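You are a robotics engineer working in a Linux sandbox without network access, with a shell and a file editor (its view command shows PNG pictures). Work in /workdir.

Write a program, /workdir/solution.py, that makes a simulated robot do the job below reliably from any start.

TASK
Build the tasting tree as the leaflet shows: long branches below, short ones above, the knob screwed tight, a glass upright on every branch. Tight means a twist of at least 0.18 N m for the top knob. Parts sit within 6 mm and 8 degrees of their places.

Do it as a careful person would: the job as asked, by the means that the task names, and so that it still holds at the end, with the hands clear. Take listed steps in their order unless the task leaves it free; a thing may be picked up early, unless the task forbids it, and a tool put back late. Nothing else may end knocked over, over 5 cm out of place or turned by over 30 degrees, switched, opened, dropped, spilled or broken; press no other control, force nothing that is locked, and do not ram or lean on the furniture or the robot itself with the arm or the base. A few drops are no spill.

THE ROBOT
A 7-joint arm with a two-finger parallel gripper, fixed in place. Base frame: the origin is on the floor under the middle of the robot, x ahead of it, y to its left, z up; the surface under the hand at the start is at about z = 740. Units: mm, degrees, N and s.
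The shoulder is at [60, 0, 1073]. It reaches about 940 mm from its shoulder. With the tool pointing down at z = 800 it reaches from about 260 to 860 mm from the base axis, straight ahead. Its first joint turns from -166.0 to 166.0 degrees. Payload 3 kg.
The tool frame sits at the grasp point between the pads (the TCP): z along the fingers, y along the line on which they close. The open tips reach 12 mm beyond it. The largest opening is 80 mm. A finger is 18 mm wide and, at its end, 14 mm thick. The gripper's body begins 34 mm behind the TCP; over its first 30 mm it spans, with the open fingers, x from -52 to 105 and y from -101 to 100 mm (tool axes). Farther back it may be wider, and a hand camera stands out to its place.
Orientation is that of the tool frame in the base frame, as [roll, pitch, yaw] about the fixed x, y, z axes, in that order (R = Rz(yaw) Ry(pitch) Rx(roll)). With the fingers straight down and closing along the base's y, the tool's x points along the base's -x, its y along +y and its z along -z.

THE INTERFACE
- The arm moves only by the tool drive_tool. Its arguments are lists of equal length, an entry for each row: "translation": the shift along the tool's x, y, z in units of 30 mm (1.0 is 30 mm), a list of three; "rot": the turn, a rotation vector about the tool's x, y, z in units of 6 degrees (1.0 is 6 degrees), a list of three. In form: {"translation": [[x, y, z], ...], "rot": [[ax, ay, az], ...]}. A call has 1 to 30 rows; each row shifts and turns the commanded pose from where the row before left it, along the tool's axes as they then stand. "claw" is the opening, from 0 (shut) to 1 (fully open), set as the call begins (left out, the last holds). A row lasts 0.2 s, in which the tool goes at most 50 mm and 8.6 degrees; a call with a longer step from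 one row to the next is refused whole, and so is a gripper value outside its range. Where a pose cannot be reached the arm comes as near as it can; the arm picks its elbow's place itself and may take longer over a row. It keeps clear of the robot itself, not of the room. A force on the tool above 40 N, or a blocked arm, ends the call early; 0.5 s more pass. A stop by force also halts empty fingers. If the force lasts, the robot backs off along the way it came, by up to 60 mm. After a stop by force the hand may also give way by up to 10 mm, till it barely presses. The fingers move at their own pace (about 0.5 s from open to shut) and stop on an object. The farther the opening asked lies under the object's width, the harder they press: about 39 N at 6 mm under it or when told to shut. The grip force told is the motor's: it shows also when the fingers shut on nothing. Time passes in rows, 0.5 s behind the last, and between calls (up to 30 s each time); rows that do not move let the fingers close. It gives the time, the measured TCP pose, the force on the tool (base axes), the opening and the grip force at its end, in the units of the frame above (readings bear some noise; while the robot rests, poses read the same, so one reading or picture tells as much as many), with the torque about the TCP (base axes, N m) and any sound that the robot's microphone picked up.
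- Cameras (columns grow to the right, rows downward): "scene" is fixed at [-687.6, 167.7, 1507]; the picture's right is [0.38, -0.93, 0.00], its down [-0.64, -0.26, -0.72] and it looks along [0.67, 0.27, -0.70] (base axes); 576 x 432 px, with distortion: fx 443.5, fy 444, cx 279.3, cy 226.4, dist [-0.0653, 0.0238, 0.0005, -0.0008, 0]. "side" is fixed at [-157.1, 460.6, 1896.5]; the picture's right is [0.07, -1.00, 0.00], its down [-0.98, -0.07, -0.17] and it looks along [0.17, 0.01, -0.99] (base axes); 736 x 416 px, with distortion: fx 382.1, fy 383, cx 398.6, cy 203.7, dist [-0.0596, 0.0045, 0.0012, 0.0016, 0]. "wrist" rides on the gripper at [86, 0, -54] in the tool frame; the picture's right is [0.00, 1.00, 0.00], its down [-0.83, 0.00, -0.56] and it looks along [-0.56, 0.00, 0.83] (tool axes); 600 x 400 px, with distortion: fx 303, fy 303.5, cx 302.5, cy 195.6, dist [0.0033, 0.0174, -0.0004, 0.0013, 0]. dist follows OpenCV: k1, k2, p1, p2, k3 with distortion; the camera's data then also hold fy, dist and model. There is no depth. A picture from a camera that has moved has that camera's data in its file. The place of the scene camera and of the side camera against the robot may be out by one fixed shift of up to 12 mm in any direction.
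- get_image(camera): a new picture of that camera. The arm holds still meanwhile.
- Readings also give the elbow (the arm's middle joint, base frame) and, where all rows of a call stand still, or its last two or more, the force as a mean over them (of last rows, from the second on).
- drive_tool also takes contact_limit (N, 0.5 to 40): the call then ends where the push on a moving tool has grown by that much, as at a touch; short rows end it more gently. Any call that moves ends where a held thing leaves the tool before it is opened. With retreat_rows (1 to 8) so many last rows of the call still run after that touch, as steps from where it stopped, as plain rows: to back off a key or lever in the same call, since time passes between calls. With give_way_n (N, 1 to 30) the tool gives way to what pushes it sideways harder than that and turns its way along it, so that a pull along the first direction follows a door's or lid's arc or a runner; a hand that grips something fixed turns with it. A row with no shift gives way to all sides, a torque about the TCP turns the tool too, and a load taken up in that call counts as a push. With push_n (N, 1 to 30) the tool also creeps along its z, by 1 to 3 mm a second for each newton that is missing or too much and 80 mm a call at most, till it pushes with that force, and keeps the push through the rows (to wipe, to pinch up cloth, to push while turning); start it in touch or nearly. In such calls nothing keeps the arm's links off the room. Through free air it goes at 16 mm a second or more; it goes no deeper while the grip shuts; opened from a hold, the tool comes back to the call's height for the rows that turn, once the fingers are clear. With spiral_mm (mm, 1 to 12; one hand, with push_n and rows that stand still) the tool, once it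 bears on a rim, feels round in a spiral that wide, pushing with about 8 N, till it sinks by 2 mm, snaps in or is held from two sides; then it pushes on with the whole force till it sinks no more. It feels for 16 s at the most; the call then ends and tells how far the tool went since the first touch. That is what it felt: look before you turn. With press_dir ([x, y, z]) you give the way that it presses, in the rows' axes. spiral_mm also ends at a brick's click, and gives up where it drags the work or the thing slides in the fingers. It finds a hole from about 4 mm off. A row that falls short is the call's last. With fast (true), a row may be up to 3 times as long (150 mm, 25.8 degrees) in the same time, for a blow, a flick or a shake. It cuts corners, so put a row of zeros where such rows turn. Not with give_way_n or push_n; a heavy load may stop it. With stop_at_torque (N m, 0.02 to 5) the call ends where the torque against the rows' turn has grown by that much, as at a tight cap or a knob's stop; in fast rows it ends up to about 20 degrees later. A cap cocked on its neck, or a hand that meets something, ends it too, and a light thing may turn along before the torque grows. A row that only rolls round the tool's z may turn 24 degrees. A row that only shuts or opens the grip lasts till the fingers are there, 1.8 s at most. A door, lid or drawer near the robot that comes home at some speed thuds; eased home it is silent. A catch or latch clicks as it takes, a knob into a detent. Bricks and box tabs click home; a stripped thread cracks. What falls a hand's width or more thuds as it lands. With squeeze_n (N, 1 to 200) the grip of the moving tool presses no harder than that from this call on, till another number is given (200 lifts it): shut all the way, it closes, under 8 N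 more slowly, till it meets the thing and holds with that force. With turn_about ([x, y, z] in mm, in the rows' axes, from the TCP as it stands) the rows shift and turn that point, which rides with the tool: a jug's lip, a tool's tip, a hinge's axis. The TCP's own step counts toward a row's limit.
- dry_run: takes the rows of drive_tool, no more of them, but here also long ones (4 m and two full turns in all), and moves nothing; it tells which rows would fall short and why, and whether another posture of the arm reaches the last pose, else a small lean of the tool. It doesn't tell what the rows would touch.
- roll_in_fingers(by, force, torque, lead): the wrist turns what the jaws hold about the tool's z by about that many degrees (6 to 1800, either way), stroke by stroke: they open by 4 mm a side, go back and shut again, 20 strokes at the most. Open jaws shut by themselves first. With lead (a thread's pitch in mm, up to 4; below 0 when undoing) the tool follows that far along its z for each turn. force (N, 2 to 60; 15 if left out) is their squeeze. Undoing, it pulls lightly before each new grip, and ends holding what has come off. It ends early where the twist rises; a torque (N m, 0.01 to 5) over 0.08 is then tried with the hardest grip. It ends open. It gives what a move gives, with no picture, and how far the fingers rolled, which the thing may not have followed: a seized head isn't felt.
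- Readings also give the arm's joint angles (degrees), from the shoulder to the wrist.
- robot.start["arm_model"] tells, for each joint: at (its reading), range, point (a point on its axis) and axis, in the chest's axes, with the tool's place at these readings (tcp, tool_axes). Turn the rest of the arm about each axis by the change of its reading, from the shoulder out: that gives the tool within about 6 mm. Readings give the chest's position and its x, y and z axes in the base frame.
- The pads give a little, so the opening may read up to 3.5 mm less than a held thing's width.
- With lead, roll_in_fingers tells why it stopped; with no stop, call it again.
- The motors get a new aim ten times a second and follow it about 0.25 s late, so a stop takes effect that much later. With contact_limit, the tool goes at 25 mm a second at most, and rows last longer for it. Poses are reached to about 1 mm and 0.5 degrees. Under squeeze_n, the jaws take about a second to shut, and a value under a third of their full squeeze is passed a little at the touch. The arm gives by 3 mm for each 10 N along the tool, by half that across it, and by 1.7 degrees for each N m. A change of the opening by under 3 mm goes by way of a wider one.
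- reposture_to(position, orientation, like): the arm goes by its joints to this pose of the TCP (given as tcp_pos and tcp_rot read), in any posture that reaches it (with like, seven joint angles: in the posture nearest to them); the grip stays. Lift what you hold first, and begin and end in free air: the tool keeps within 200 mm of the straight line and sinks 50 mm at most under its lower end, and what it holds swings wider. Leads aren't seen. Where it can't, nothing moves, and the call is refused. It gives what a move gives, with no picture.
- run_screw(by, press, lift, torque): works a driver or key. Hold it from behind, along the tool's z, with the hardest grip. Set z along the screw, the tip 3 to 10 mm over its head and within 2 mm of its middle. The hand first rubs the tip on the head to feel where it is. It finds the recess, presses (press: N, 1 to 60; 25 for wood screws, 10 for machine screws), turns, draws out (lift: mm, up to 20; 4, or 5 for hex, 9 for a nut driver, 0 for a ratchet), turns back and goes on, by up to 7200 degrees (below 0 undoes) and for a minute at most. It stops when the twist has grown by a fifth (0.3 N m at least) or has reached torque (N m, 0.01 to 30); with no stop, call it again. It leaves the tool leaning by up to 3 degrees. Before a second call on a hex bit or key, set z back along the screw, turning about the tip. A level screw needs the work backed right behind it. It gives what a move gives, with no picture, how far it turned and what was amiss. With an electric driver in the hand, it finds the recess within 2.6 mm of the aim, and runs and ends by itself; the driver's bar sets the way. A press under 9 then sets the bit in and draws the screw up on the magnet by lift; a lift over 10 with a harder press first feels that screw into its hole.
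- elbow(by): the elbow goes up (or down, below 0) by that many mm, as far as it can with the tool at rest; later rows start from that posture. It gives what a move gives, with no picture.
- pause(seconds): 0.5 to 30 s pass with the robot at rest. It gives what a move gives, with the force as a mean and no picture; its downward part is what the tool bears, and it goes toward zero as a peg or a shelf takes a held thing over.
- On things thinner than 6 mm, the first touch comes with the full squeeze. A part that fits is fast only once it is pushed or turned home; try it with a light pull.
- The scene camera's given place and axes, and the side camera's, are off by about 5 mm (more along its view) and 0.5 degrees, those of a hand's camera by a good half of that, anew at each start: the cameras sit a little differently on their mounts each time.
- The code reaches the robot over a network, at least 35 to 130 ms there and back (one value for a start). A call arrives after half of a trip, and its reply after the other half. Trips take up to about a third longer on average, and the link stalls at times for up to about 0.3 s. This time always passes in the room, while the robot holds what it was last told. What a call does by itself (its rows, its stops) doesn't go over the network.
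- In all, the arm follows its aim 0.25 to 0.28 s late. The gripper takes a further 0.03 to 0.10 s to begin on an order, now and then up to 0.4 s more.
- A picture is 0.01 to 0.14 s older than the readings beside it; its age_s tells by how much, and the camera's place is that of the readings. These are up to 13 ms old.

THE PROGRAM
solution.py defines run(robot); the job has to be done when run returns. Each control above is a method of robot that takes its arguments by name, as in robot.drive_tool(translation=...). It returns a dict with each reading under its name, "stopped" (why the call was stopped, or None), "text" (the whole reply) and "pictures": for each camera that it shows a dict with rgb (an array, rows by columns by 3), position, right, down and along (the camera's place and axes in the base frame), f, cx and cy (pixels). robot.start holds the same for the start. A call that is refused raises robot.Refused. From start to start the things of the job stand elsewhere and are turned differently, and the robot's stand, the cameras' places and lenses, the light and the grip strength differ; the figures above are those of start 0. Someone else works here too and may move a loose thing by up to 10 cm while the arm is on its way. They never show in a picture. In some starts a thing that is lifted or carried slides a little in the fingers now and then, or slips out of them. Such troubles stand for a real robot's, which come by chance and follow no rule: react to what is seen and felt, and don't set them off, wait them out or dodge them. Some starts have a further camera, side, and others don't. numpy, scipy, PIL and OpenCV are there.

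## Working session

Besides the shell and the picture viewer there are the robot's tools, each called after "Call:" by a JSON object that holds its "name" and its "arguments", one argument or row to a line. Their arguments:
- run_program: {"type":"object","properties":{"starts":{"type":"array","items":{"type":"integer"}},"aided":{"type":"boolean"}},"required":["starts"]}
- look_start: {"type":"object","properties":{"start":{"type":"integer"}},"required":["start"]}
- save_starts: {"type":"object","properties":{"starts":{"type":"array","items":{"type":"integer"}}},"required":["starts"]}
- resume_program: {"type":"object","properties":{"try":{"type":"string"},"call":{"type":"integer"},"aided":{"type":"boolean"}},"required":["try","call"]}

Start 0 reads:
clock: 0.0
tcp_pos: [348.5, 402.8, 1054.2]
tcp_rot: [180.0, 0.0, -180.0]
wrist_force: [-0.2, -0.7, 0.2]
torque: [0.0, 0.0, 0.0]
gripper_width: 80.2
gripper_force: 0.0
joint angles: [54.4, -7.8, 0.0, 130.2, 0.0, 57.6, 54.4]
elbow: [82.0, 30.9, 1395.5]
chest position: [-0.0, -0.1, 1073.0]
chest axes: [[1.0, -0.0004, 0.0], [0.0004, 1.0, 0.0], [0.0, 0.0, 1.0]]
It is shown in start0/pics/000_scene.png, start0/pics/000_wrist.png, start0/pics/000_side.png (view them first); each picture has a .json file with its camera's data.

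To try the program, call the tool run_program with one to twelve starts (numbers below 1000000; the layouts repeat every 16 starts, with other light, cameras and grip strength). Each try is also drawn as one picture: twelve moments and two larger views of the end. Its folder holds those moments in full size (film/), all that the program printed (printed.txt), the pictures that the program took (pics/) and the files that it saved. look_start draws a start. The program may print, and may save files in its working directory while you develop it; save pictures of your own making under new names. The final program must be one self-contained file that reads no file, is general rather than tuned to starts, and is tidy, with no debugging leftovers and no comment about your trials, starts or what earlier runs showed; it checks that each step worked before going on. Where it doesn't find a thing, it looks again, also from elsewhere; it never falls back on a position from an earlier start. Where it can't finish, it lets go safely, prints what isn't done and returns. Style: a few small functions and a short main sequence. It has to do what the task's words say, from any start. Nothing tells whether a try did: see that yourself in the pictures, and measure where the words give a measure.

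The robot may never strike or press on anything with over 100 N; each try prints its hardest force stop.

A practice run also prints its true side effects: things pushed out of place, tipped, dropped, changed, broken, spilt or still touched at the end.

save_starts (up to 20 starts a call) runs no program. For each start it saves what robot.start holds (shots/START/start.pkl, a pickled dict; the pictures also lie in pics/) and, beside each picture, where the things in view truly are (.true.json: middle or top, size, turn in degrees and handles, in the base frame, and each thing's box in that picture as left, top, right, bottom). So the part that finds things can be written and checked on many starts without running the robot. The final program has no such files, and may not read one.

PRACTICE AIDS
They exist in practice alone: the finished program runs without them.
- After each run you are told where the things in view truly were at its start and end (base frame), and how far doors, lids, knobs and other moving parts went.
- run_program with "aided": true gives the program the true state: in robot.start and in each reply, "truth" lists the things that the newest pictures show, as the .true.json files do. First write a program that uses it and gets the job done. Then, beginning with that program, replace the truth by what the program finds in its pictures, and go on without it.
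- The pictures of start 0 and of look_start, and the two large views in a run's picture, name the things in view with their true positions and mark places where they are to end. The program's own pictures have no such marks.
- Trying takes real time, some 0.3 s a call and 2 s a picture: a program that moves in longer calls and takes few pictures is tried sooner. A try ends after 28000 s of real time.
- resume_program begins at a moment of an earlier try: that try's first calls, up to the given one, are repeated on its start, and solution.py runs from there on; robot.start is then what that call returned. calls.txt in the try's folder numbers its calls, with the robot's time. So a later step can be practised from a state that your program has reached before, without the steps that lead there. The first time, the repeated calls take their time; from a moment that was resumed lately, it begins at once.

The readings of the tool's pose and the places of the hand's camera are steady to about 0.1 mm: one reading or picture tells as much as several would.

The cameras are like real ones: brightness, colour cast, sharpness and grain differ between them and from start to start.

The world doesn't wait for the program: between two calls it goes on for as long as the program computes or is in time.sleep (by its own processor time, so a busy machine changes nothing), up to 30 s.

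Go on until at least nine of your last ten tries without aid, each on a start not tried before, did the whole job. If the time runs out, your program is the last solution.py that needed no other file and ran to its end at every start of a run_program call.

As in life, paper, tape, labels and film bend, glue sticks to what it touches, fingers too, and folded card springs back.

```bash
cd /workdir; ls -laR . | head -50; cat start0/pics/*.json; nproc; free -g; python3 -V
```

```text
.:
total 16
drwxr-xr-x  4 agent agent 4096 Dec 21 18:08 .
drwxr-xr-x 22 root  root  4096 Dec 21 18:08 ..
drwxr-xr-x  2 agent agent 4096 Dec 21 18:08 pics
drwxr-xr-x  3 agent agent 4096 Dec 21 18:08 start0

./pics:
total 8
drwxr-xr-x 2 agent agent 4096 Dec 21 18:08 .
drwxr-xr-x 4 agent agent 4096 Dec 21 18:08 ..

./start0:
total 12
drwxr-xr-x 3 agent agent 4096 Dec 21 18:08 .
drwxr-xr-x 4 agent agent 4096 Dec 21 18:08 ..
drwxr-xr-x 2 agent agent 4096 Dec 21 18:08 pics

./start0/pics:
total 932
drwxr-xr-x 2 agent agent   4096 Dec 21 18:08 .
drwxr-xr-x 3 agent agent   4096 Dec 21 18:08 ..
-rw-r--r-- 1 agent agent    275 Jan  1  1970 000_scene.json
-rw-r--r-- 1 agent agent 313781 Jan  1  1970 000_scene.png
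-rw-r--r-- 1 agent agent    274 Jan  1  1970 000_side.json
-rw-r--r-- 1 agent agent 368463 Jan  1  1970 000_side.png
-rw-r--r-- 1 agent agent    272 Jan  1  1970 000_wrist.json
-rw-r--r-- 1 agent agent 248871 Jan  1  1970 000_wrist.png
{"position": [-687.6, 167.7, 1507.0], "right": [0.3771, -0.9262, 0.0], "down": [-0.6446, -0.2625, -0.7181], "along": [0.6651, 0.2708, -0.696], "f": 443.5, "cx": 279.3, "cy": 226.4, "fy": 444.0, "dist": [-0.0653, 0.0238, 0.0005, -0.0008, 0], "model": "radial", "age_s": 0.019}{"position": [-157.1, 460.6, 1896.5], "right": [0.0675, -0.9977, 0.0], "down": [-0.9829, -0.0665, -0.1714], "along": [0.171, 0.0116, -0.9852], "f": 382.1, "cx": 398.6, "cy": 203.7, "fy": 383.0, "dist": [-0.0596, 0.0045, 0.0012, 0.0016, 0], "model": "radial", "age_s": 0.032}{"position": [262.8, 401.9, 1109.1], "right": [0.0023, 1.0, 0.0001], "down": [0.8271, -0.0019, 0.5621], "along": [0.5621, -0.0012, -0.8271], "f": 303.0, "cx": 302.5, "cy": 195.6, "fy": 303.5, "dist": [0.0033, 0.0174, -0.0004, 0.0013, 0], "model": "radial", "age_s": 0.026}2
               total        used        free      shared  buff/cache   available
Mem:               3           0           3           0           0           3
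Swap:              0           0           0
Python 3.13.15
```

View /workdir/start0/pics/000_scene.png

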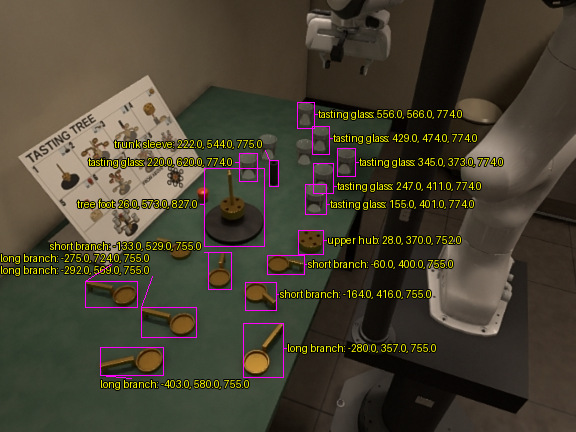

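View /workdir/start0/pics/000_wrist.png

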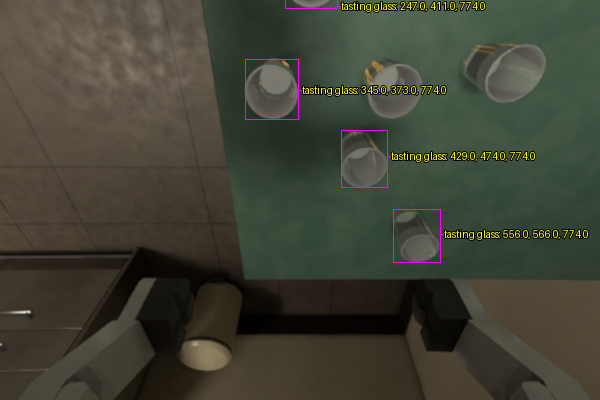

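View /workdir/start0/pics/000_side.png

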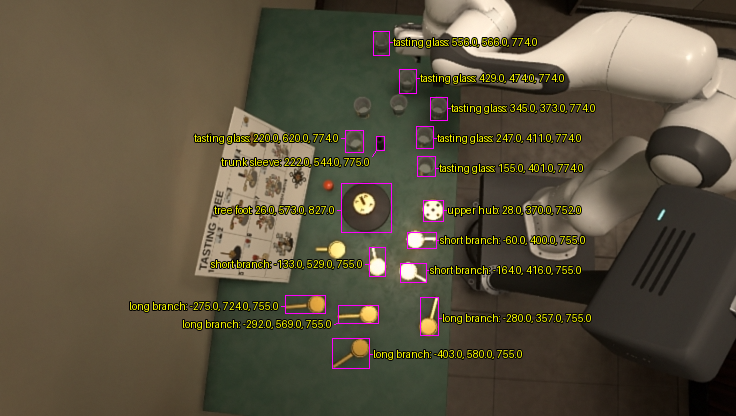

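Call:
{"name": "save_starts", "arguments": {
  "starts": [0,1,2,3,4,5,6,7,8,9,10,11,12,13,14,15]
}}

```text
shots/0: start.pkl, pics/000_scene.true.json, pics/000_wrist.true.json, pics/000_side.true.json
shots/1: start.pkl, pics/000_scene.true.json, pics/000_wrist.true.json, pics/000_side.true.json
shots/2: start.pkl, pics/000_scene.true.json, pics/000_wrist.true.json, pics/000_side.true.json
shots/3: start.pkl, pics/000_scene.true.json, pics/000_wrist.true.json, pics/000_side.true.json
shots/4: start.pkl, pics/000_scene.true.json, pics/000_wrist.true.json, pics/000_side.true.json
shots/5: start.pkl, pics/000_scene.true.json, pics/000_wrist.true.json, pics/000_side.true.json
shots/6: start.pkl, pics/000_scene.true.json, pics/000_wrist.true.json, pics/000_side.true.json
shots/7: start.pkl, pics/000_scene.true.json, pics/000_wrist.true.json, pics/000_side.true.json
shots/8: start.pkl, pics/000_scene.true.json, pics/000_wrist.true.json, pics/000_side.true.json
shots/9: start.pkl, pics/000_scene.true.json, pics/000_wrist.true.json, pics/000_side.true.json
shots/10: start.pkl, pics/000_scene.true.json, pics/000_wrist.true.json, pics/000_side.true.json
shots/11: start.pkl, pics/000_scene.true.json, pics/000_wrist.true.json, pics/000_side.true.json
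shots/12: start.pkl, pics/000_scene.true.json, pics/000_wrist.true.json, pics/000_side.true.json
shots/13: start.pkl, pics/000_scene.true.json, pics/000_wrist.true.json, pics/000_side.true.json
shots/14: start.pkl, pics/000_scene.true.json, pics/000_wrist.true.json, pics/000_side.true.json
shots/15: start.pkl, pics/000_scene.true.json, pics/000_wrist.true.json, pics/000_side.true.json
```

```bash
cd /workdir; ls -R shots | head -40; ls pics | head
```

```text
shots:
0
1
10
11
12
13
14
15
2
3
4
5
6
7
8
9

shots/0:
pics
start.pkl

shots/0/pics:
000_scene.json
000_scene.png
000_scene.true.json
000_side.json
000_side.png
000_side.true.json
000_wrist.json
000_wrist.png
000_wrist.true.json

shots/1:
pics
start.pkl

shots/1/pics:
000_scene.json
000_scene.png
```

```bash
cd /workdir; cat shots/0/pics/000_scene.true.json; echo; python3 -c "
import pickle
d=pickle.load(open('shots/0/start.pkl','rb'))
for k,v in d.items():
    if k!='pictures': print(k,v)
for k,v in d['pictures'].items():
    print(k,{a:(b if a!='rgb' else b.shape) for a,b in v.items()})
"; pip list 2>/dev/null
```

```text
{"time_s": 0.0, "things": [{"name": "tree foot", "centre": [26.0, 573.0, 827.0], "size": [150.0, 150.0, 174.0], "yaw": -9.0, "tilt": 0, "foot_top_z": [740.0, 914.0], "box": [204, 168, 264, 246]}, {"name": "trunk sleeve", "centre": [222.0, 544.0, 775.0], "size": [24.0, 24.0, 70.0], "yaw": -141.0, "tilt": 0, "foot_top_z": [740.0, 810.0], "box": [269, 160, 278, 186]}, {"name": "upper hub", "centre": [28.0, 370.0, 752.0], "size": [59.0, 59.0, 24.0], "yaw": 48.0, "tilt": 0, "foot_top_z": [740.0, 764.0], "box": [298, 230, 323, 254]}, {"name": "long branch", "centre": [-280.0, 357.0, 755.0], "size": [112.0, 49.0, 30.0], "yaw": 168.0, "tilt": 0, "foot_top_z": [740.0, 770.0], "box": [243, 323, 283, 377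]}, {"name": "tasting glass", "centre": [429.0, 474.0, 774.0], "size": [52.0, 49.0, 68.0], "yaw": 180.0, "tilt": 0, "foot_top_z": [740.0, 808.0], "box": [312, 126, 329, 154]}, {"name": "long branch", "centre": [-292.0, 569.0, 755.0], "size": [112.0, 49.0, 30.0], "yaw": -83.0, "tilt": 0, "foot_top_z": [740.0, 770.0], "box": [141, 307, 196, 337]}, {"name": "tasting glass", "centre": [556.0, 566.0, 774.0], "size": [52.0, 49.0, 68.0], "yaw": 154.0, "tilt": 0, "foot_top_z": [740.0, 808.0], "box": [297, 102, 314, 128]}, {"name": "long branch", "centre": [-275.0, 724.0, 755.0], "size": [112.0, 49.0, 30.0], "yaw": -81.0, "tilt": 0, "foot_top_z": [740.0, 770.0], "box": [85, 281, 137, 307]}, {"name": "tasting glass", "centre": [345.0, 373.0, 774.0], "size": [52.0, 49.0, 68.0], "yaw": -39.0, "tilt": 0, "foot_top_z": [740.0, 808.0], "box": [337, 148, 355, 176]}, {"name": "long branch", "centre": [-403.0, 580.0, 755.0], "size": [112.0, 49.0, 30.0], "yaw": -53.0, "tilt": 0, "foot_top_z": [740.0, 770.0], "box": [100, 347, 163, 375]}, {"name": "tasting glass", "centre": [220.0, 620.0, 774.0], "size": [52.0, 49.0, 68.0], "yaw": 71.0, "tilt": 0, "foot_top_z": [740.0, 808.0], "box": [239, 153, 257, 181]}, {"name": "short branch", "centre": [-164.0, 416.0, 755.0], "size": [83.0, 49.0, 30.0], "yaw": 65.0, "tilt": 0, "foot_top_z": [740.0, 770.0], "box": [245, 282, 276, 310]}, {"name": "tasting glass", "centre": [247.0, 411.0, 774.0], "size": [52.0, 49.0, 68.0], "yaw": 111.0, "tilt": 0, "foot_top_z": [740.0, 808.0], "box": [313, 163, 333, 193]}, {"name": "short branch", "centre": [-60.0, 400.0, 755.0], "size": [83.0, 49.0, 30.0], "yaw": 95.0, "tilt": 0, "foot_top_z": [740.0, 770.0], "box": [267, 255, 304, 274]}, {"name": "tasting glass", "centre": [155.0, 401.0, 774.0], "size": [52.0, 49.0, 68.0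], "yaw": -8.0, "tilt": 0, "foot_top_z": [740.0, 808.0], "box": [305, 184, 326, 214]}, {"name": "short branch", "centre": [-133.0, 529.0, 755.0], "size": [83.0, 49.0, 30.0], "yaw": -163.0, "tilt": 0, "foot_top_z": [740.0, 770.0], "box": [208, 252, 231, 289]}]}
stopped None
text clock: 0.0
tcp_pos: [348.5, 402.8, 1054.2]
tcp_rot: [180.0, 0.0, -180.0]
wrist_force: [-0.2, -0.7, 0.2]
torque: [0.0, 0.0, 0.0]
gripper_width: 80.2
gripper_force: 0.0
joint angles: [54.4, -7.8, 0.0, 130.2, 0.0, 57.6, 54.4]
elbow: [82.0, 30.9, 1395.5]
chest position: [-0.0, -0.1, 1073.0]
chest axes: [[1.0, -0.0004, 0.0], [0.0004, 1.0, 0.0], [0.0, 0.0, 1.0]]
clock 0.0
tcp_pos [348.5, 402.8, 1054.2]
tcp_rot [180.0, 0.0, -180.0]
wrist_force [-0.2, -0.7, 0.2]
torque [0.0, 0.0, 0.0]
gripper_width 80.2
gripper_force 0.0
joint angles [54.4, -7.8, 0.0, 130.2, 0.0, 57.6, 54.4]
elbow [82.0, 30.9, 1395.5]
chest position [-0.0, -0.1, 1073.0]
chest axes [[1.0, -0.0004, 0.0], [0.0004, 1.0, 0.0], [0.0, 0.0, 1.0]]
arm_model {'at': [54.37, -7.78, 0.03, 130.16, 0.0, 57.62, 54.42], 'range': [[-164.0, 164.0], [-99.0, 99.0], [-164.0, 164.0], [6.0, 174.0], [-164.0, 164.0], [-33.0, 179.0], [-209.0, 119.0]], 'point': [[60.0, 0.0, 0.0], [60.0, 0.0, 0.0], [35.1, -34.8, 313.1], [82.7, 31.7, 324.3], [297.2, 331.3, 188.3], [297.2, 331.3, 188.3], [348.4, 402.8, 81.3]], 'axis': [[0.0, 0.0, 1.0], [-0.8128, 0.5825, 0.0], [-0.0789, -0.1101, 0.9908], [-0.8131, 0.5821, -0.0001], [0.4917, 0.6867, -0.5355], [-0.8131, 0.5821, -0.0001], [0.0001, 0.0001, -1.0]], 'slides': [False, False, False, False, False, False, False], 'tcp': [348.4, 402.8, -18.7], 'tool_axes': [[-1.0, 0.0004, -0.0001], [0.0004, 1.0, 0.0001], [0.0001, 0.0001, -1.0]]}
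scene {'position': array([-687.6,  167.7, 1507. ]), 'right': array([ 0.3771, -0.9262,  0.    ]), 'down': array([-0.6446, -0.2625, -0.7181]), 'along': array([ 0.6651,  0.2708, -0.696 ]), 'f': 443.5, 'cx': 279.3, 'cy': 226.4, 'fy': 444.0, 'dist': array([-0.0653,  0.0238,  0.0005, -0.0008,  0.    ]), 'model': 'radial', 'age_s': 0.019, 'rgb': (432, 576, 3)}
wrist {'position': array([ 262.8,  401.9, 1109.1]), 'right': array([2.3e-03, 1.0e+00, 1.0e-04]), 'down': array([ 0.8271, -0.0019,  0.5621]), 'along': array([ 0.5621, -0.0012, -0.8271]), 'f': 303.0, 'cx': 302.5, 'cy': 195.6, 'fy': 303.5, 'dist': array([ 0.0033,  0.0174, -0.0004,  0.0013,  0.    ]), 'model': 'radial', 'age_s': 0.026, 'rgb': (400, 600, 3)}
side {'position': array([-157.1,  460.6, 1896.5]), 'right': array([ 0.0675, -0.9977,  0.    ]), 'down': array([-0.9829, -0.0665, -0.1714]), 'along': array([ 0.171 ,  0.0116, -0.9852]), 'f': 382.1, 'cx': 398.6, 'cy': 203.7, 'fy': 383.0, 'dist': array([-0.0596,  0.0045,  0.0012,  0.0016,  0.    ]), 'model': 'radial', 'age_s': 0.032, 'rgb': (416, 736, 3)}
```

```bash
cd /workdir; mkdir -p v; python3 -c "
import cv2,numpy as np
for g in range(4):
    ims=[cv2.imread(f'shots/{i}/pics/000_scene.png') for i in range(g*4,g*4+4)]
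    print([i.shape for i in ims])
    ims=[cv2.resize(i,(768,576),interpolation=cv2.INTER_CUBIC) for i in ims]
    cv2.imwrite(f'v/scenes{g}.png',np.vstack([np.hstack(ims[:2]),np.hstack(ims[2:])]))
"
```

```text
[(432, 576, 3), (432, 576, 3), (432, 576, 3), (432, 576, 3)]
[(432, 576, 3), (432, 576, 3), (432, 576, 3), (432, 576, 3)]
[(432, 576, 3), (432, 576, 3), (432, 576, 3), (432, 576, 3)]
[(432, 576, 3), (432, 576, 3), (432, 576, 3), (432, 576, 3)]
```

View /workdir/v/scenes0.png

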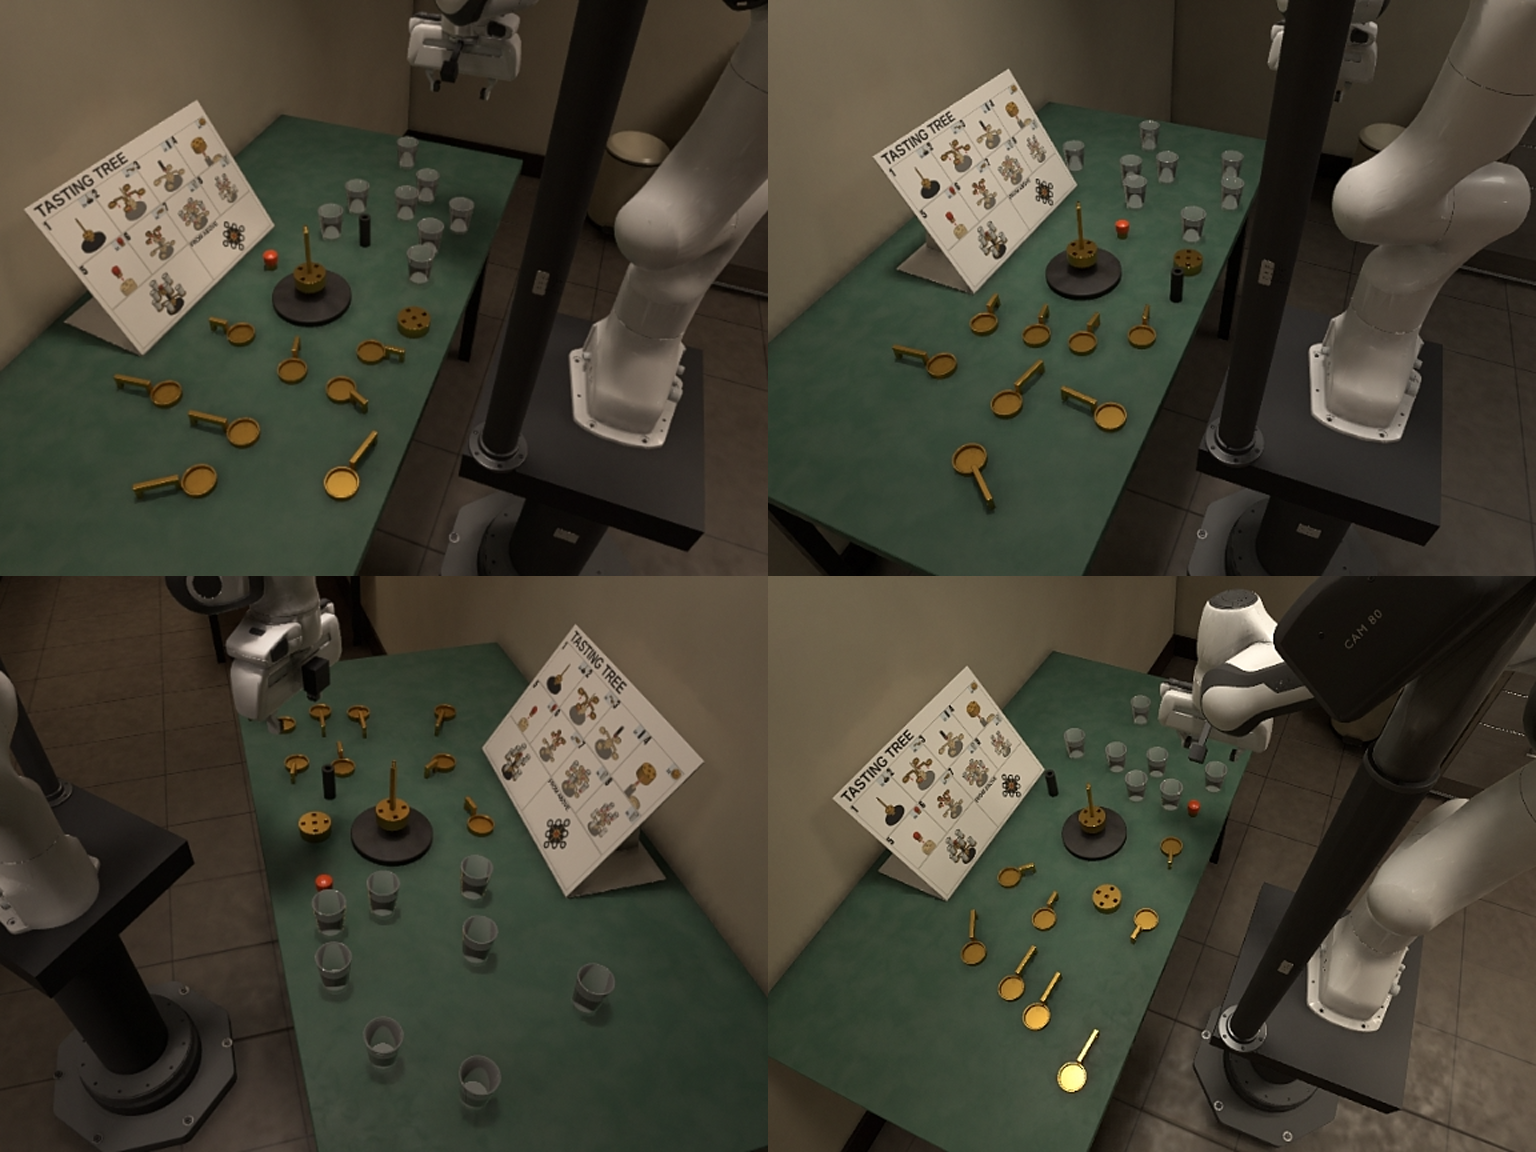

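View /workdir/v/scenes1.png

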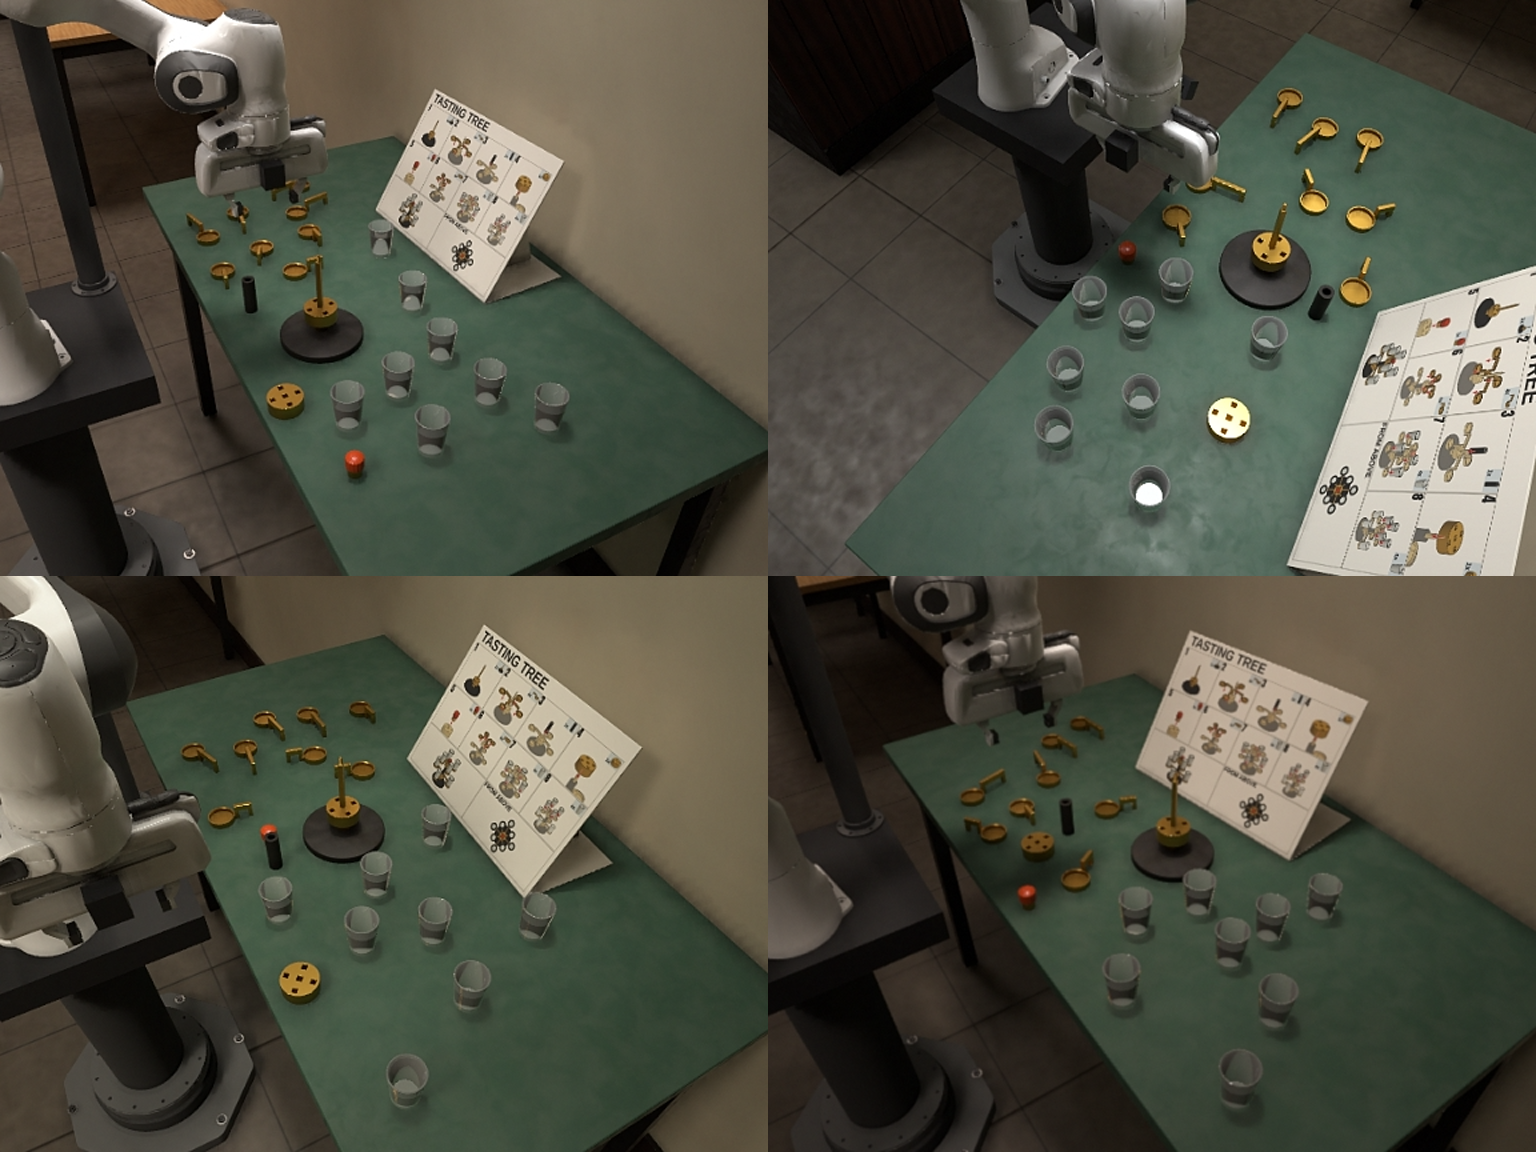

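```bash
cd /workdir; python3 -c "
import pickle,json,glob
for s in range(16):
    d=pickle.load(open(f'shots/{s}/start.pkl','rb'))
    th={}
    for f in glob.glob(f'shots/{s}/pics/*.true.json'):
        for t in json.load(open(f))['things']:
            th[(t['name'],tuple(t['centre']))]=t
    print(s,d['tcp_pos'],d['tcp_rot'],d['joint angles'],d['chest position'],d['arm_model']['point'][0],{k:(v['position'].round().tolist(),v['rgb'].shape[:2],v['f']) for k,v in d['pictures'].items()})
    names=sorted(set(k[0] for k in th))
    for n in names:
        if s<2 or n in('tree foot',) or 'leaf' in n: print('   ',n,[(t['centre'],t['yaw']) for k,t in th.items() if k[0]==n],[t['size'] for k,t in th.items() if k[0]==n][0])
"
```

```text
0 [348.5, 402.8, 1054.2] [180.0, 0.0, -180.0] [54.4, -7.8, 0.0, 130.2, 0.0, 57.6, 54.4] [-0.0, -0.1, 1073.0] [60.0, 0.0, 0.0] {'scene': ([-688.0, 168.0, 1507.0], (432, 576), 443.5), 'wrist': ([263.0, 402.0, 1109.0], (400, 600), 303.0), 'side': ([-157.0, 461.0, 1896.0], (416, 736), 382.1)}
    long branch [([-280.0, 357.0, 755.0], 168.0), ([-292.0, 569.0, 755.0], -83.0), ([-275.0, 724.0, 755.0], -81.0), ([-403.0, 580.0, 755.0], -53.0)] [112.0, 49.0, 30.0]
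    short branch [([-164.0, 416.0, 755.0], 65.0), ([-60.0, 400.0, 755.0], 95.0), ([-133.0, 529.0, 755.0], -163.0)] [83.0, 49.0, 30.0]
    tasting glass [([429.0, 474.0, 774.0], 180.0), ([556.0, 566.0, 774.0], 154.0), ([345.0, 373.0, 774.0], -39.0), ([220.0, 620.0, 774.0], 71.0), ([247.0, 411.0, 774.0], 111.0), ([155.0, 401.0, 774.0], -8.0)] [52.0, 49.0, 68.0]
    tree foot [([26.0, 573.0, 827.0], -9.0)] [150.0, 150.0, 174.0]
    trunk sleeve [([222.0, 544.0, 775.0], -141.0)] [24.0, 24.0, 70.0]
    upper hub [([28.0, 370.0, 752.0], 48.0)] [59.0, 59.0, 24.0]
1 [488.3, 204.4, 1021.5] [-180.0, 0.0, -180.0] [25.5, -8.9, 0.1, 136.6, 0.0, 52.3, 25.6] [0.2, -0.1, 1072.9] [60.0, 0.0, 0.0] {'scene': ([-672.0, 126.0, 1494.0], (432, 576), 433.7), 'wrist': ([401.0, 205.0, 1076.0], (400, 600), 303.0), 'side': ([171.0, 233.0, 1931.0], (416, 736), 499.7)}
    long branch [([-193.0, 391.0, 755.0], -96.0), ([-361.0, 495.0, 755.0], 53.0), ([-203.0, 516.0, 755.0], 168.0), ([-209.0, 698.0, 755.0], -84.0)] [112.0, 49.0, 30.0]
    short branch [([-2.0, 380.0, 755.0], -169.0), ([-54.0, 466.0, 755.0], 176.0), ([-68.0, 554.0, 755.0], -171.0)] [83.0, 49.0, 30.0]
    tasting glass [([364.0, 541.0, 774.0], 174.0), ([632.0, 608.0, 774.0], 86.0), ([292.0, 383.0, 774.0], 171.0), ([556.0, 368.0, 774.0], 99.0), ([440.0, 338.0, 774.0], -43.0), ([494.0, 511.0, 774.0], 86.0)] [52.0, 49.0, 68.0]
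    tree foot [([101.0, 546.0, 827.0], -104.0)] [150.0, 150.0, 174.0]
    trunk sleeve [([103.0, 354.0, 775.0], 120.0)] [24.0, 24.0, 70.0]
    upper hub [([201.0, 362.0, 752.0], 15.0)] [59.0, 59.0, 24.0]
2 [377.8, 304.3, 1044.2] [180.0, 0.0, -180.0] [43.5, -16.7, 0.2, 141.0, 0.1, 55.7, 43.7] [-0.1, 0.0, 1073.1] [60.0, 0.0, 0.0] {'scene': ([869.0, -291.0, 1551.0], (432, 576), 467.0), 'wrist': ([292.0, 306.0, 1099.0], (400, 600), 303.0), 'side': ([781.0, 303.0, 1851.0], (416, 736), 431.0)}
    tree foot [([479.0, 417.0, 827.0], -136.0)] [150.0, 150.0, 174.0]
3 [224.0, 391.8, 1015.0] [-180.0, 0.0, 180.0] [67.3, -17.0, 0.1, 146.0, 0.0, 51.1, 67.3] [0.1, 0.0, 1072.9] [60.0, 0.0, 0.0] {'scene': ([-476.0, 245.0, 1681.0], (432, 576), 376.0), 'wrist': ([137.0, 392.0, 1070.0], (400, 600), 303.0), 'side': ([271.0, 351.0, 1876.0], (416, 736), 400.2)}
    tree foot [([139.0, 613.0, 827.0], 161.0)] [150.0, 150.0, 174.0]
4 [181.9, 434.6, 1030.3] [180.0, 0.0, 179.9] [73.8, -13.6, 0.5, 140.2, 0.2, 53.4, 74.3] [-0.0, 0.0, 1073.1] [60.0, 0.0, 0.0] {'scene': ([1177.0, 119.0, 1589.0], (432, 576), 563.1), 'wrist': ([95.0, 435.0, 1085.0], (400, 600), 303.0), 'side': ([320.0, 55.0, 2156.0], (416, 736), 571.4)}
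    tree foot [([191.0, 512.0, 827.0], -179.0)] [150.0, 150.0, 174.0]
5 [270.7, 471.6, 993.5] [-180.0, 0.0, -180.0] [65.3, 0.2, 0.6, 130.5, 0.0, 49.3, 65.9] [-0.1, 0.0, 1073.0] [60.0, 0.0, 0.0] {'scene': ([718.0, 796.0, 1610.0], (432, 576), 463.2), 'wrist': ([184.0, 473.0, 1048.0], (400, 600), 303.0), 'side': ([479.0, 292.0, 2125.0], (416, 736), 566.5)}
    tree foot [([151.0, 635.0, 827.0], 88.0)] [150.0, 150.0, 174.0]
6 [396.3, 119.0, 1058.1] [180.0, 0.0, -180.0] [20.4, -33.6, -0.8, 153.0, -0.5, 60.6, 20.0] [-0.1, -0.0, 1073.0] [60.0, 0.0, 0.0] {'scene': ([849.0, 161.0, 1543.0], (432, 576), 463.3), 'wrist': ([311.0, 118.0, 1113.0], (400, 600), 303.0), 'side': ([-11.0, 125.0, 1846.0], (416, 736), 534.5)}
    tree foot [([100.0, 503.0, 827.0], 0.0)] [150.0, 150.0, 174.0]
7 [172.6, 394.2, 1029.6] [180.0, 0.0, -180.0] [73.6, -21.0, 0.5, 147.3, 0.2, 53.7, 73.9] [-0.1, -0.1, 1073.0] [60.0, 0.0, 0.0] {'scene': ([986.0, 64.0, 1493.0], (432, 576), 488.6), 'wrist': ([87.0, 394.0, 1085.0], (400, 600), 303.0), 'side': ([248.0, -9.0, 2229.0], (416, 736), 571.4)}
    tree foot [([256.0, 616.0, 827.0], -103.0)] [150.0, 150.0, 174.0]
8 [-22.0, 558.3, 1022.5] [-180.0, 0.0, -180.0] [109.2, 5.8, -11.0, 118.9, 1.4, 55.4, 97.4] [-0.0, 0.2, 1072.9] [60.0, 0.0, 0.0] {'scene': ([664.0, 36.0, 1668.0], (432, 576), 478.1), 'wrist': ([-107.0, 558.0, 1077.0], (400, 600), 303.0), 'side': ([132.0, 342.0, 1902.0], (416, 736), 515.3)}
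    tree foot [([150.0, 553.0, 827.0], 0.0)] [150.0, 150.0, 174.0]
9 [179.6, 409.3, 1078.3] [180.0, 0.0, -180.0] [72.5, -21.3, 1.1, 140.0, 0.5, 61.3, 73.4] [-0.1, -0.1, 1073.1] [60.0, 0.0, 0.0] {'scene': ([901.0, 155.0, 1490.0], (432, 576), 559.2), 'wrist': ([92.0, 409.0, 1133.0], (400, 600), 303.0), 'side': ([156.0, 802.0, 1818.0], (416, 736), 486.7)}
    tree foot [([241.0, 567.0, 827.0], 72.0)] [150.0, 150.0, 174.0]
10 [373.6, 416.4, 1043.2] [180.0, 0.0, -180.0] [52.3, -2.7, 0.7, 126.1, 0.0, 56.6, 53.0] [-0.0, -0.0, 1072.9] [60.0, 0.0, 0.0] {'scene': ([-440.0, 223.0, 1640.0], (432, 576), 424.4), 'wrist': ([287.0, 418.0, 1098.0], (400, 600), 303.0), 'side': ([470.0, 358.0, 1865.0], (416, 736), 365.7)}
    tree foot [([196.0, 616.0, 827.0], -3.0)] [150.0, 150.0, 174.0]
11 [405.0, -172.7, 1004.2] [180.0, 0.0, -180.0] [-2.1, -25.4, -24.8, 153.1, -13.4, 51.0, -16.2] [0.0, -0.2, 1073.1] [60.0, 0.0, 0.0] {'scene': ([-294.0, 492.0, 1549.0], (432, 576), 366.1), 'wrist': ([320.0, -172.0, 1059.0], (400, 600), 303.0), 'side': ([314.0, 39.0, 1919.0], (416, 736), 526.8)}
    tree foot [([481.0, 320.0, 827.0], -45.0)] [150.0, 150.0, 174.0]
12 [195.8, 374.4, 1031.5] [-180.0, 0.0, -180.0] [68.7, -23.4, 1.4, 149.1, 0.7, 54.3, 69.6] [-0.1, 0.0, 1073.2] [60.0, 0.0, 0.0] {'scene': ([-542.0, 547.0, 1681.0], (432, 576), 395.7), 'wrist': ([111.0, 375.0, 1086.0], (400, 600), 303.0), 'side': ([317.0, -4.0, 2159.0], (416, 736), 571.4)}
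    tree foot [([50.0, 553.0, 827.0], 0.0)] [150.0, 150.0, 174.0]
13 [127.8, 506.8, 1096.8] [-180.0, 0.0, -180.0] [75.4, -7.3, 6.7, 123.1, 1.0, 64.2, 81.7] [0.1, -0.2, 1072.9] [60.0, 0.0, 0.0] {'scene': ([979.0, 200.0, 1567.0], (432, 576), 451.1), 'wrist': ([41.0, 506.0, 1152.0], (400, 600), 303.0), 'side': ([446.0, 298.0, 1883.0], (416, 736), 434.4)}
    tree foot [([243.0, 600.0, 827.0], -94.0)] [150.0, 150.0, 174.0]
14 [-66.9, 409.3, 1063.4] [-180.0, 0.0, 180.0] [76.9, -22.9, 28.6, 140.9, 12.4, 60.1, 97.2] [-0.1, 0.1, 1073.0] [60.0, 0.0, 0.0] {'scene': ([784.0, 10.0, 1556.0], (432, 576), 457.9), 'wrist': ([-154.0, 410.0, 1118.0], (400, 600), 303.0), 'side': ([425.0, -13.0, 2133.0], (416, 736), 571.4)}
    tree foot [([139.0, 527.0, 827.0], -18.0)] [150.0, 150.0, 174.0]
15 [20.9, 524.9, 1065.0] [180.0, 0.0, 180.0] [76.9, -3.4, 17.2, 123.3, 1.1, 59.9, 93.4] [-0.1, -0.1, 1073.0] [60.0, 0.0, 0.0] {'scene': ([874.0, 364.0, 1532.0], (432, 576), 460.9), 'wrist': ([-65.0, 524.0, 1120.0], (400, 600), 303.0), 'side': ([46.0, 549.0, 1882.0], (416, 736), 364.0)}
    tree foot [([267.0, 609.0, 827.0], 161.0)] [150.0, 150.0, 174.0]
```

```bash
cd /workdir; cat > geo.py <<'E'
import numpy as np, cv2, json, pickle, glob
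def loadpic(path):
    c=json.load(open(path.replace('.png','.json')))
    c={k:(np.array(v,float) if isinstance(v,list) else v) for k,v in c.items()}
    c['rgb']=cv2.imread(path)[:,:,::-1].copy()
    return c
def K(c): return np.array([[c['f'],0,c['cx']],[0,c['fy'],c['cy']],[0,0,1.]])
def Rc(c): return np.array([c['right'],c['down'],c['along']])
def ray(c,uv):
    p=cv2.undistortPoints(np.array(uv,float).reshape(-1,1,2),K(c),np.array(c['dist'],float)).reshape(-1,2)
    d=np.c_[p,np.ones(len(p))]@Rc(c)
    return d/np.linalg.norm(d,axis=1)[:,None]
def proj(c,P):
    P=np.array(P,float); sh=P.shape[:-1]
    q=(P.reshape(-1,3)-c['position'])@Rc(c).T
    x=q[:,0]/q[:,2]; y=q[:,1]/q[:,2]; k1,k2,p1,p2,k3=c['dist']; r=x*x+y*y
    s=1+k1*r+k2*r*r+k3*r**3
    u=x*s+2*p1*x*y+p2*(r+2*x*x); v=y*s+p1*(r+2*y*y)+2*p2*x*y
    return np.stack([u*c['f']+c['cx'],v*c['fy']+c['cy']],-1).reshape(*sh,2)
def onz(c,uv,z):
    d=ray(c,uv); return c['position']+d*((z-c['position'][2])/d[:,2])[:,None]
def tri(*obs):
    A=np.zeros((3,3));b=np.zeros(3)
    for c,uv in obs:
        d=ray(c,uv)[0];M=np.eye(3)-np.outer(d,d);A+=M;b+=M@c['position']
    return np.linalg.solve(A,b)
E
python3 -c "
from geo import *
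a=loadpic('shots/0/pics/000_scene.png');b=loadpic('shots/0/pics/000_side.png')
for p,q in [((18,157),(195,275)),((148,75),(235,107)),((205,169),(314,148)),((107,265),(289,282))]:
    print(tri((a,p),(b,q)).round())
"
```

```text
[-204.  945.  988.]
[225. 915. 980.]
[207. 763. 722.]
[-216.  789.  732.]
```

```bash
cd /workdir; cat > solution.py <<'E'
import numpy as np, os, sys, pickle
from scipy.spatial.transform import Rotation as Rot
def Rof(r): return Rot.from_euler('xyz',r,degrees=True).as_matrix()
def down(az,tilt=0):
    a=np.radians(az); x=-np.array([np.cos(a),np.sin(a),0]); z=np.array([0,0,-1.]); y=np.cross(z,x)
    return np.c_[x,y,z]@Rot.from_euler('y',-tilt,degrees=True).as_matrix()
class Arm:
    def __init__(s,robot):
        s.r=robot; s.last=robot.start
    def go(s,p,R,v=45,w=8,**kw):
        p0=np.array(s.last['tcp_pos']);R0=Rof(s.last['tcp_rot'])
        rv=Rot.from_matrix(R0.T@R).as_rotvec(degrees=True)
        n=int(max(1,np.ceil(np.linalg.norm(p-p0)/v),np.ceil(np.linalg.norm(rv)/w)))
        T=[];Q=[]
        for i in range(n):
            Ri=R0@Rot.from_rotvec(rv*i/n,degrees=True).as_matrix()
            T.append((Ri.T@(p-p0)/n/30).tolist());Q.append((rv/n/6).tolist())
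        for i in range(0,n,30):
            s.last=s.r.drive_tool(translation=T[i:i+30],rot=Q[i:i+30],**kw)
        print('go',np.round(p,1),s.last['tcp_pos'],s.last['tcp_rot'],s.last['joint angles'],s.last['stopped'],s.last['clock'],list(s.last.get('pictures',{})))
def run(robot):
    print(os.getcwd(),sys.path,os.listdir('.'),os.path.exists('/workdir/geo.py'),os.cpu_count())
    print([k for k in dir(robot) if not k.startswith('_')])
    print(robot.start.get('truth'))
    a=Arm(robot)
    a.go(np.array([0,600,1100.]),down(87))
    print(a.last['text'])
    r=robot.get_image(camera='wrist'); print(r['text'],r.keys())
    R=down(87,25)
    for c in [(-17,640,1010),(-150,760,1010),(-40,750,1010),(60,745,1010),(160,740,1010),(150,700,930),(-120,715,930)]:
        p=np.array(c,float)-R@np.array([86,0,-54])
        if c[2]<1000:
            R=down(87,15);p=np.array(c,float)+[0,-20,30]-R@np.array([86,0,-54])
        elif c[1]>700: p+=[0,-50,10]
        a.go(p,R)
        r=robot.get_image(camera='wrist')
    print(r.get('truth'))
E
```

```text
(no output)
```

Call:
{"name": "run_program", "arguments": {
  "starts": [0],
  "aided": true
}}

```text
start 0: the program ran to its end; ended at 14 s after 16 calls; force stops 0; side effects: none; picture: runs/002_start0/film.png
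truly, at the start (base frame, mm): tree foot middle [26.0, 573.0, 827.0], turned -9.0 degrees; trunk sleeve middle [222.0, 544.0, 775.0], turned -141.0 degrees; upper hub middle [28.0, 370.0, 752.0], turned 48.0 degrees; long branch middle [-280.0, 357.0, 755.0], turned 168.0 degrees; tasting glass middle [429.0, 474.0, 774.0], turned 180.0 degrees; long branch middle [-292.0, 569.0, 755.0], turned -83.0 degrees; tasting glass middle [556.0, 566.0, 774.0], turned 154.0 degrees; long branch middle [-275.0, 724.0, 755.0], turned -81.0 degrees; tasting glass middle [345.0, 373.0, 774.0], turned -39.0 degrees; long branch middle [-403.0, 580.0, 755.0], turned -53.0 degrees; tasting glass middle [220.0, 620.0, 774.0], turned 71.0 degrees; short branch middle [-164.0, 416.0, 755.0], turned 65.0 degrees; tasting glass middle [247.0, 411.0, 774.0], turned 111.0 degrees; short branch middle [-60.0, 400.0, 755.0], turned 95.0 degrees; tasting glass middle [155.0, 401.0, 774.0], turned -8.0 degrees; short branch middle [-133.0, 529.0, 755.0], turned -163.0 degrees
truly, at the end (base frame, mm): tree foot middle [26.0, 573.0, 827.0], turned -9.0 degrees; trunk sleeve middle [222.0, 544.0, 775.0], turned -141.0 degrees; upper hub middle [28.0, 370.0, 752.0], turned 48.0 degrees; long branch middle [-280.0, 357.0, 755.0], turned 168.0 degrees; tasting glass middle [429.0, 474.0, 774.0], turned 180.0 degrees; long branch middle [-292.0, 569.0, 755.0], turned -83.0 degrees; tasting glass middle [556.0, 566.0, 774.0], turned 154.0 degrees; long branch middle [-275.0, 724.0, 755.0], turned -81.0 degrees; tasting glass middle [345.0, 373.0, 774.0], turned -39.0 degrees; long branch middle [-403.0, 580.0, 755.0], turned -53.0 degrees; tasting glass middle [220.0, 620.0, 774.0], turned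 71.0 degrees; short branch middle [-164.0, 416.0, 755.0], turned 65.0 degrees; tasting glass middle [247.0, 411.0, 774.0], turned 111.0 degrees; short branch middle [-60.0, 400.0, 755.0], turned 95.0 degrees; tasting glass middle [155.0, 401.0, 774.0], turned -8.0 degrees; short branch middle [-133.0, 529.0, 755.0], turned -163.0 degrees
4.8, 778.1, 930.2] [-179.7, 15.1, -92.8] [70.2, 44.9, 17.0, 78.9, -15.5, 43.1, 3.6] None 11.2 []
go [-114.9  791.9  930.1] [-112.9, 792.5, 930.7] [179.7, 14.7, -93.3] [92.8, 51.5, 15.7, 66.3, -20.4, 50.3, 25.8] None 14.1 []
[{'name': 'tree foot', 'centre': [26.0, 573.0, 827.0], 'size': [150.0, 150.0, 174.0], 'yaw': -9.0, 'tilt': 0, 'foot_top_z': [740.0, 914.0]}, {'name': 'trunk sleeve', 'centre': [222.0, 544.0, 775.0], 'size': [24.0, 24.0, 70.0], 'yaw': -141.0, 'tilt': 0, 'foot_top_z': [740.0, 810.0]}, {'name': 'upper hub', 'centre': [28.0, 370.0, 752.0], 'size': [59.0, 59.0, 24.0], 'yaw': 48.0, 'tilt': 0, 'foot_top_z': [740.0, 764.0]}, {'name': 'long branch', 'centre': [-280.0, 357.0, 755.0], 'size': [112.0, 49.0, 30.0], 'yaw': 168.0, 'tilt': 0, 'foot_top_z': [740.0, 770.0]}, {'name': 'tasting glass', 'centre': [429.0, 474.0, 774.0], 'size': [52.0, 49.0, 68.0], 'yaw': 180.0, 'tilt': 0, 'foot_top_z': [740.0, 808.0]}, {'name': 'long branch', 'centre': [-292.0, 569.0, 755.0], 'size': [112.0, 49.0, 30.0], 'yaw': -83.0, 'tilt': 0, 'foot_top_z': [740.0, 770.0]}, {'name': 'tasting glass', 'centre': [556.0, 566.0, 774.0], 'size': [52.0, 49.0, 68.0], 'yaw': 154.0, 'tilt': 0, 'foot_top_z': [740.0, 808.0]}, {'name': 'long branch', 'centre': [-275.0, 724.0, 755.0], 'size': [112.0, 49.0, 30.0], 'yaw': -81.0, 'tilt': 0, 'foot_top_z': [740.0, 770.0]}, {'name': 'tasting glass', 'centre': [345.0, 373.0, 774.0], 'size': [52.0, 49.0, 68.0], 'yaw': -39.0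, 'tilt': 0, 'foot_top_z': [740.0, 808.0]}, {'name': 'long branch', 'centre': [-403.0, 580.0, 755.0], 'size': [112.0, 49.0, 30.0], 'yaw': -53.0, 'tilt': 0, 'foot_top_z': [740.0, 770.0]}, {'name': 'tasting glass', 'centre': [220.0, 620.0, 774.0], 'size': [52.0, 49.0, 68.0], 'yaw': 71.0, 'tilt': 0, 'foot_top_z': [740.0, 808.0]}, {'name': 'short branch', 'centre': [-164.0, 416.0, 755.0], 'size': [83.0, 49.0, 30.0], 'yaw': 65.0, 'tilt': 0, 'foot_top_z': [740.0, 770.0]}, {'name': 'tasting glass', 'centre': [247.0, 411.0, 774.0], 'size': [52.0, 49.0, 68.0], 'yaw': 111.0, 'tilt': 0, 'foot_top_z': [740.0, 808.0]}, {'name': 'short branch', 'centre': [-60.0, 400.0, 755.0], 'size': [83.0, 49.0, 30.0], 'yaw': 95.0, 'tilt': 0, 'foot_top_z': [740.0, 770.0]}, {'name': 'tasting glass', 'centre': [155.0, 401.0, 774.0], 'size': [52.0, 49.0, 68.0], 'yaw': -8.0, 'tilt': 0, 'foot_top_z': [740.0, 808.0]}, {'name': 'short branch', 'centre': [-133.0, 529.0, 755.0], 'size': [83.0, 49.0, 30.0], 'yaw': -163.0, 'tilt': 0, 'foot_top_z': [740.0, 770.0]}]
```

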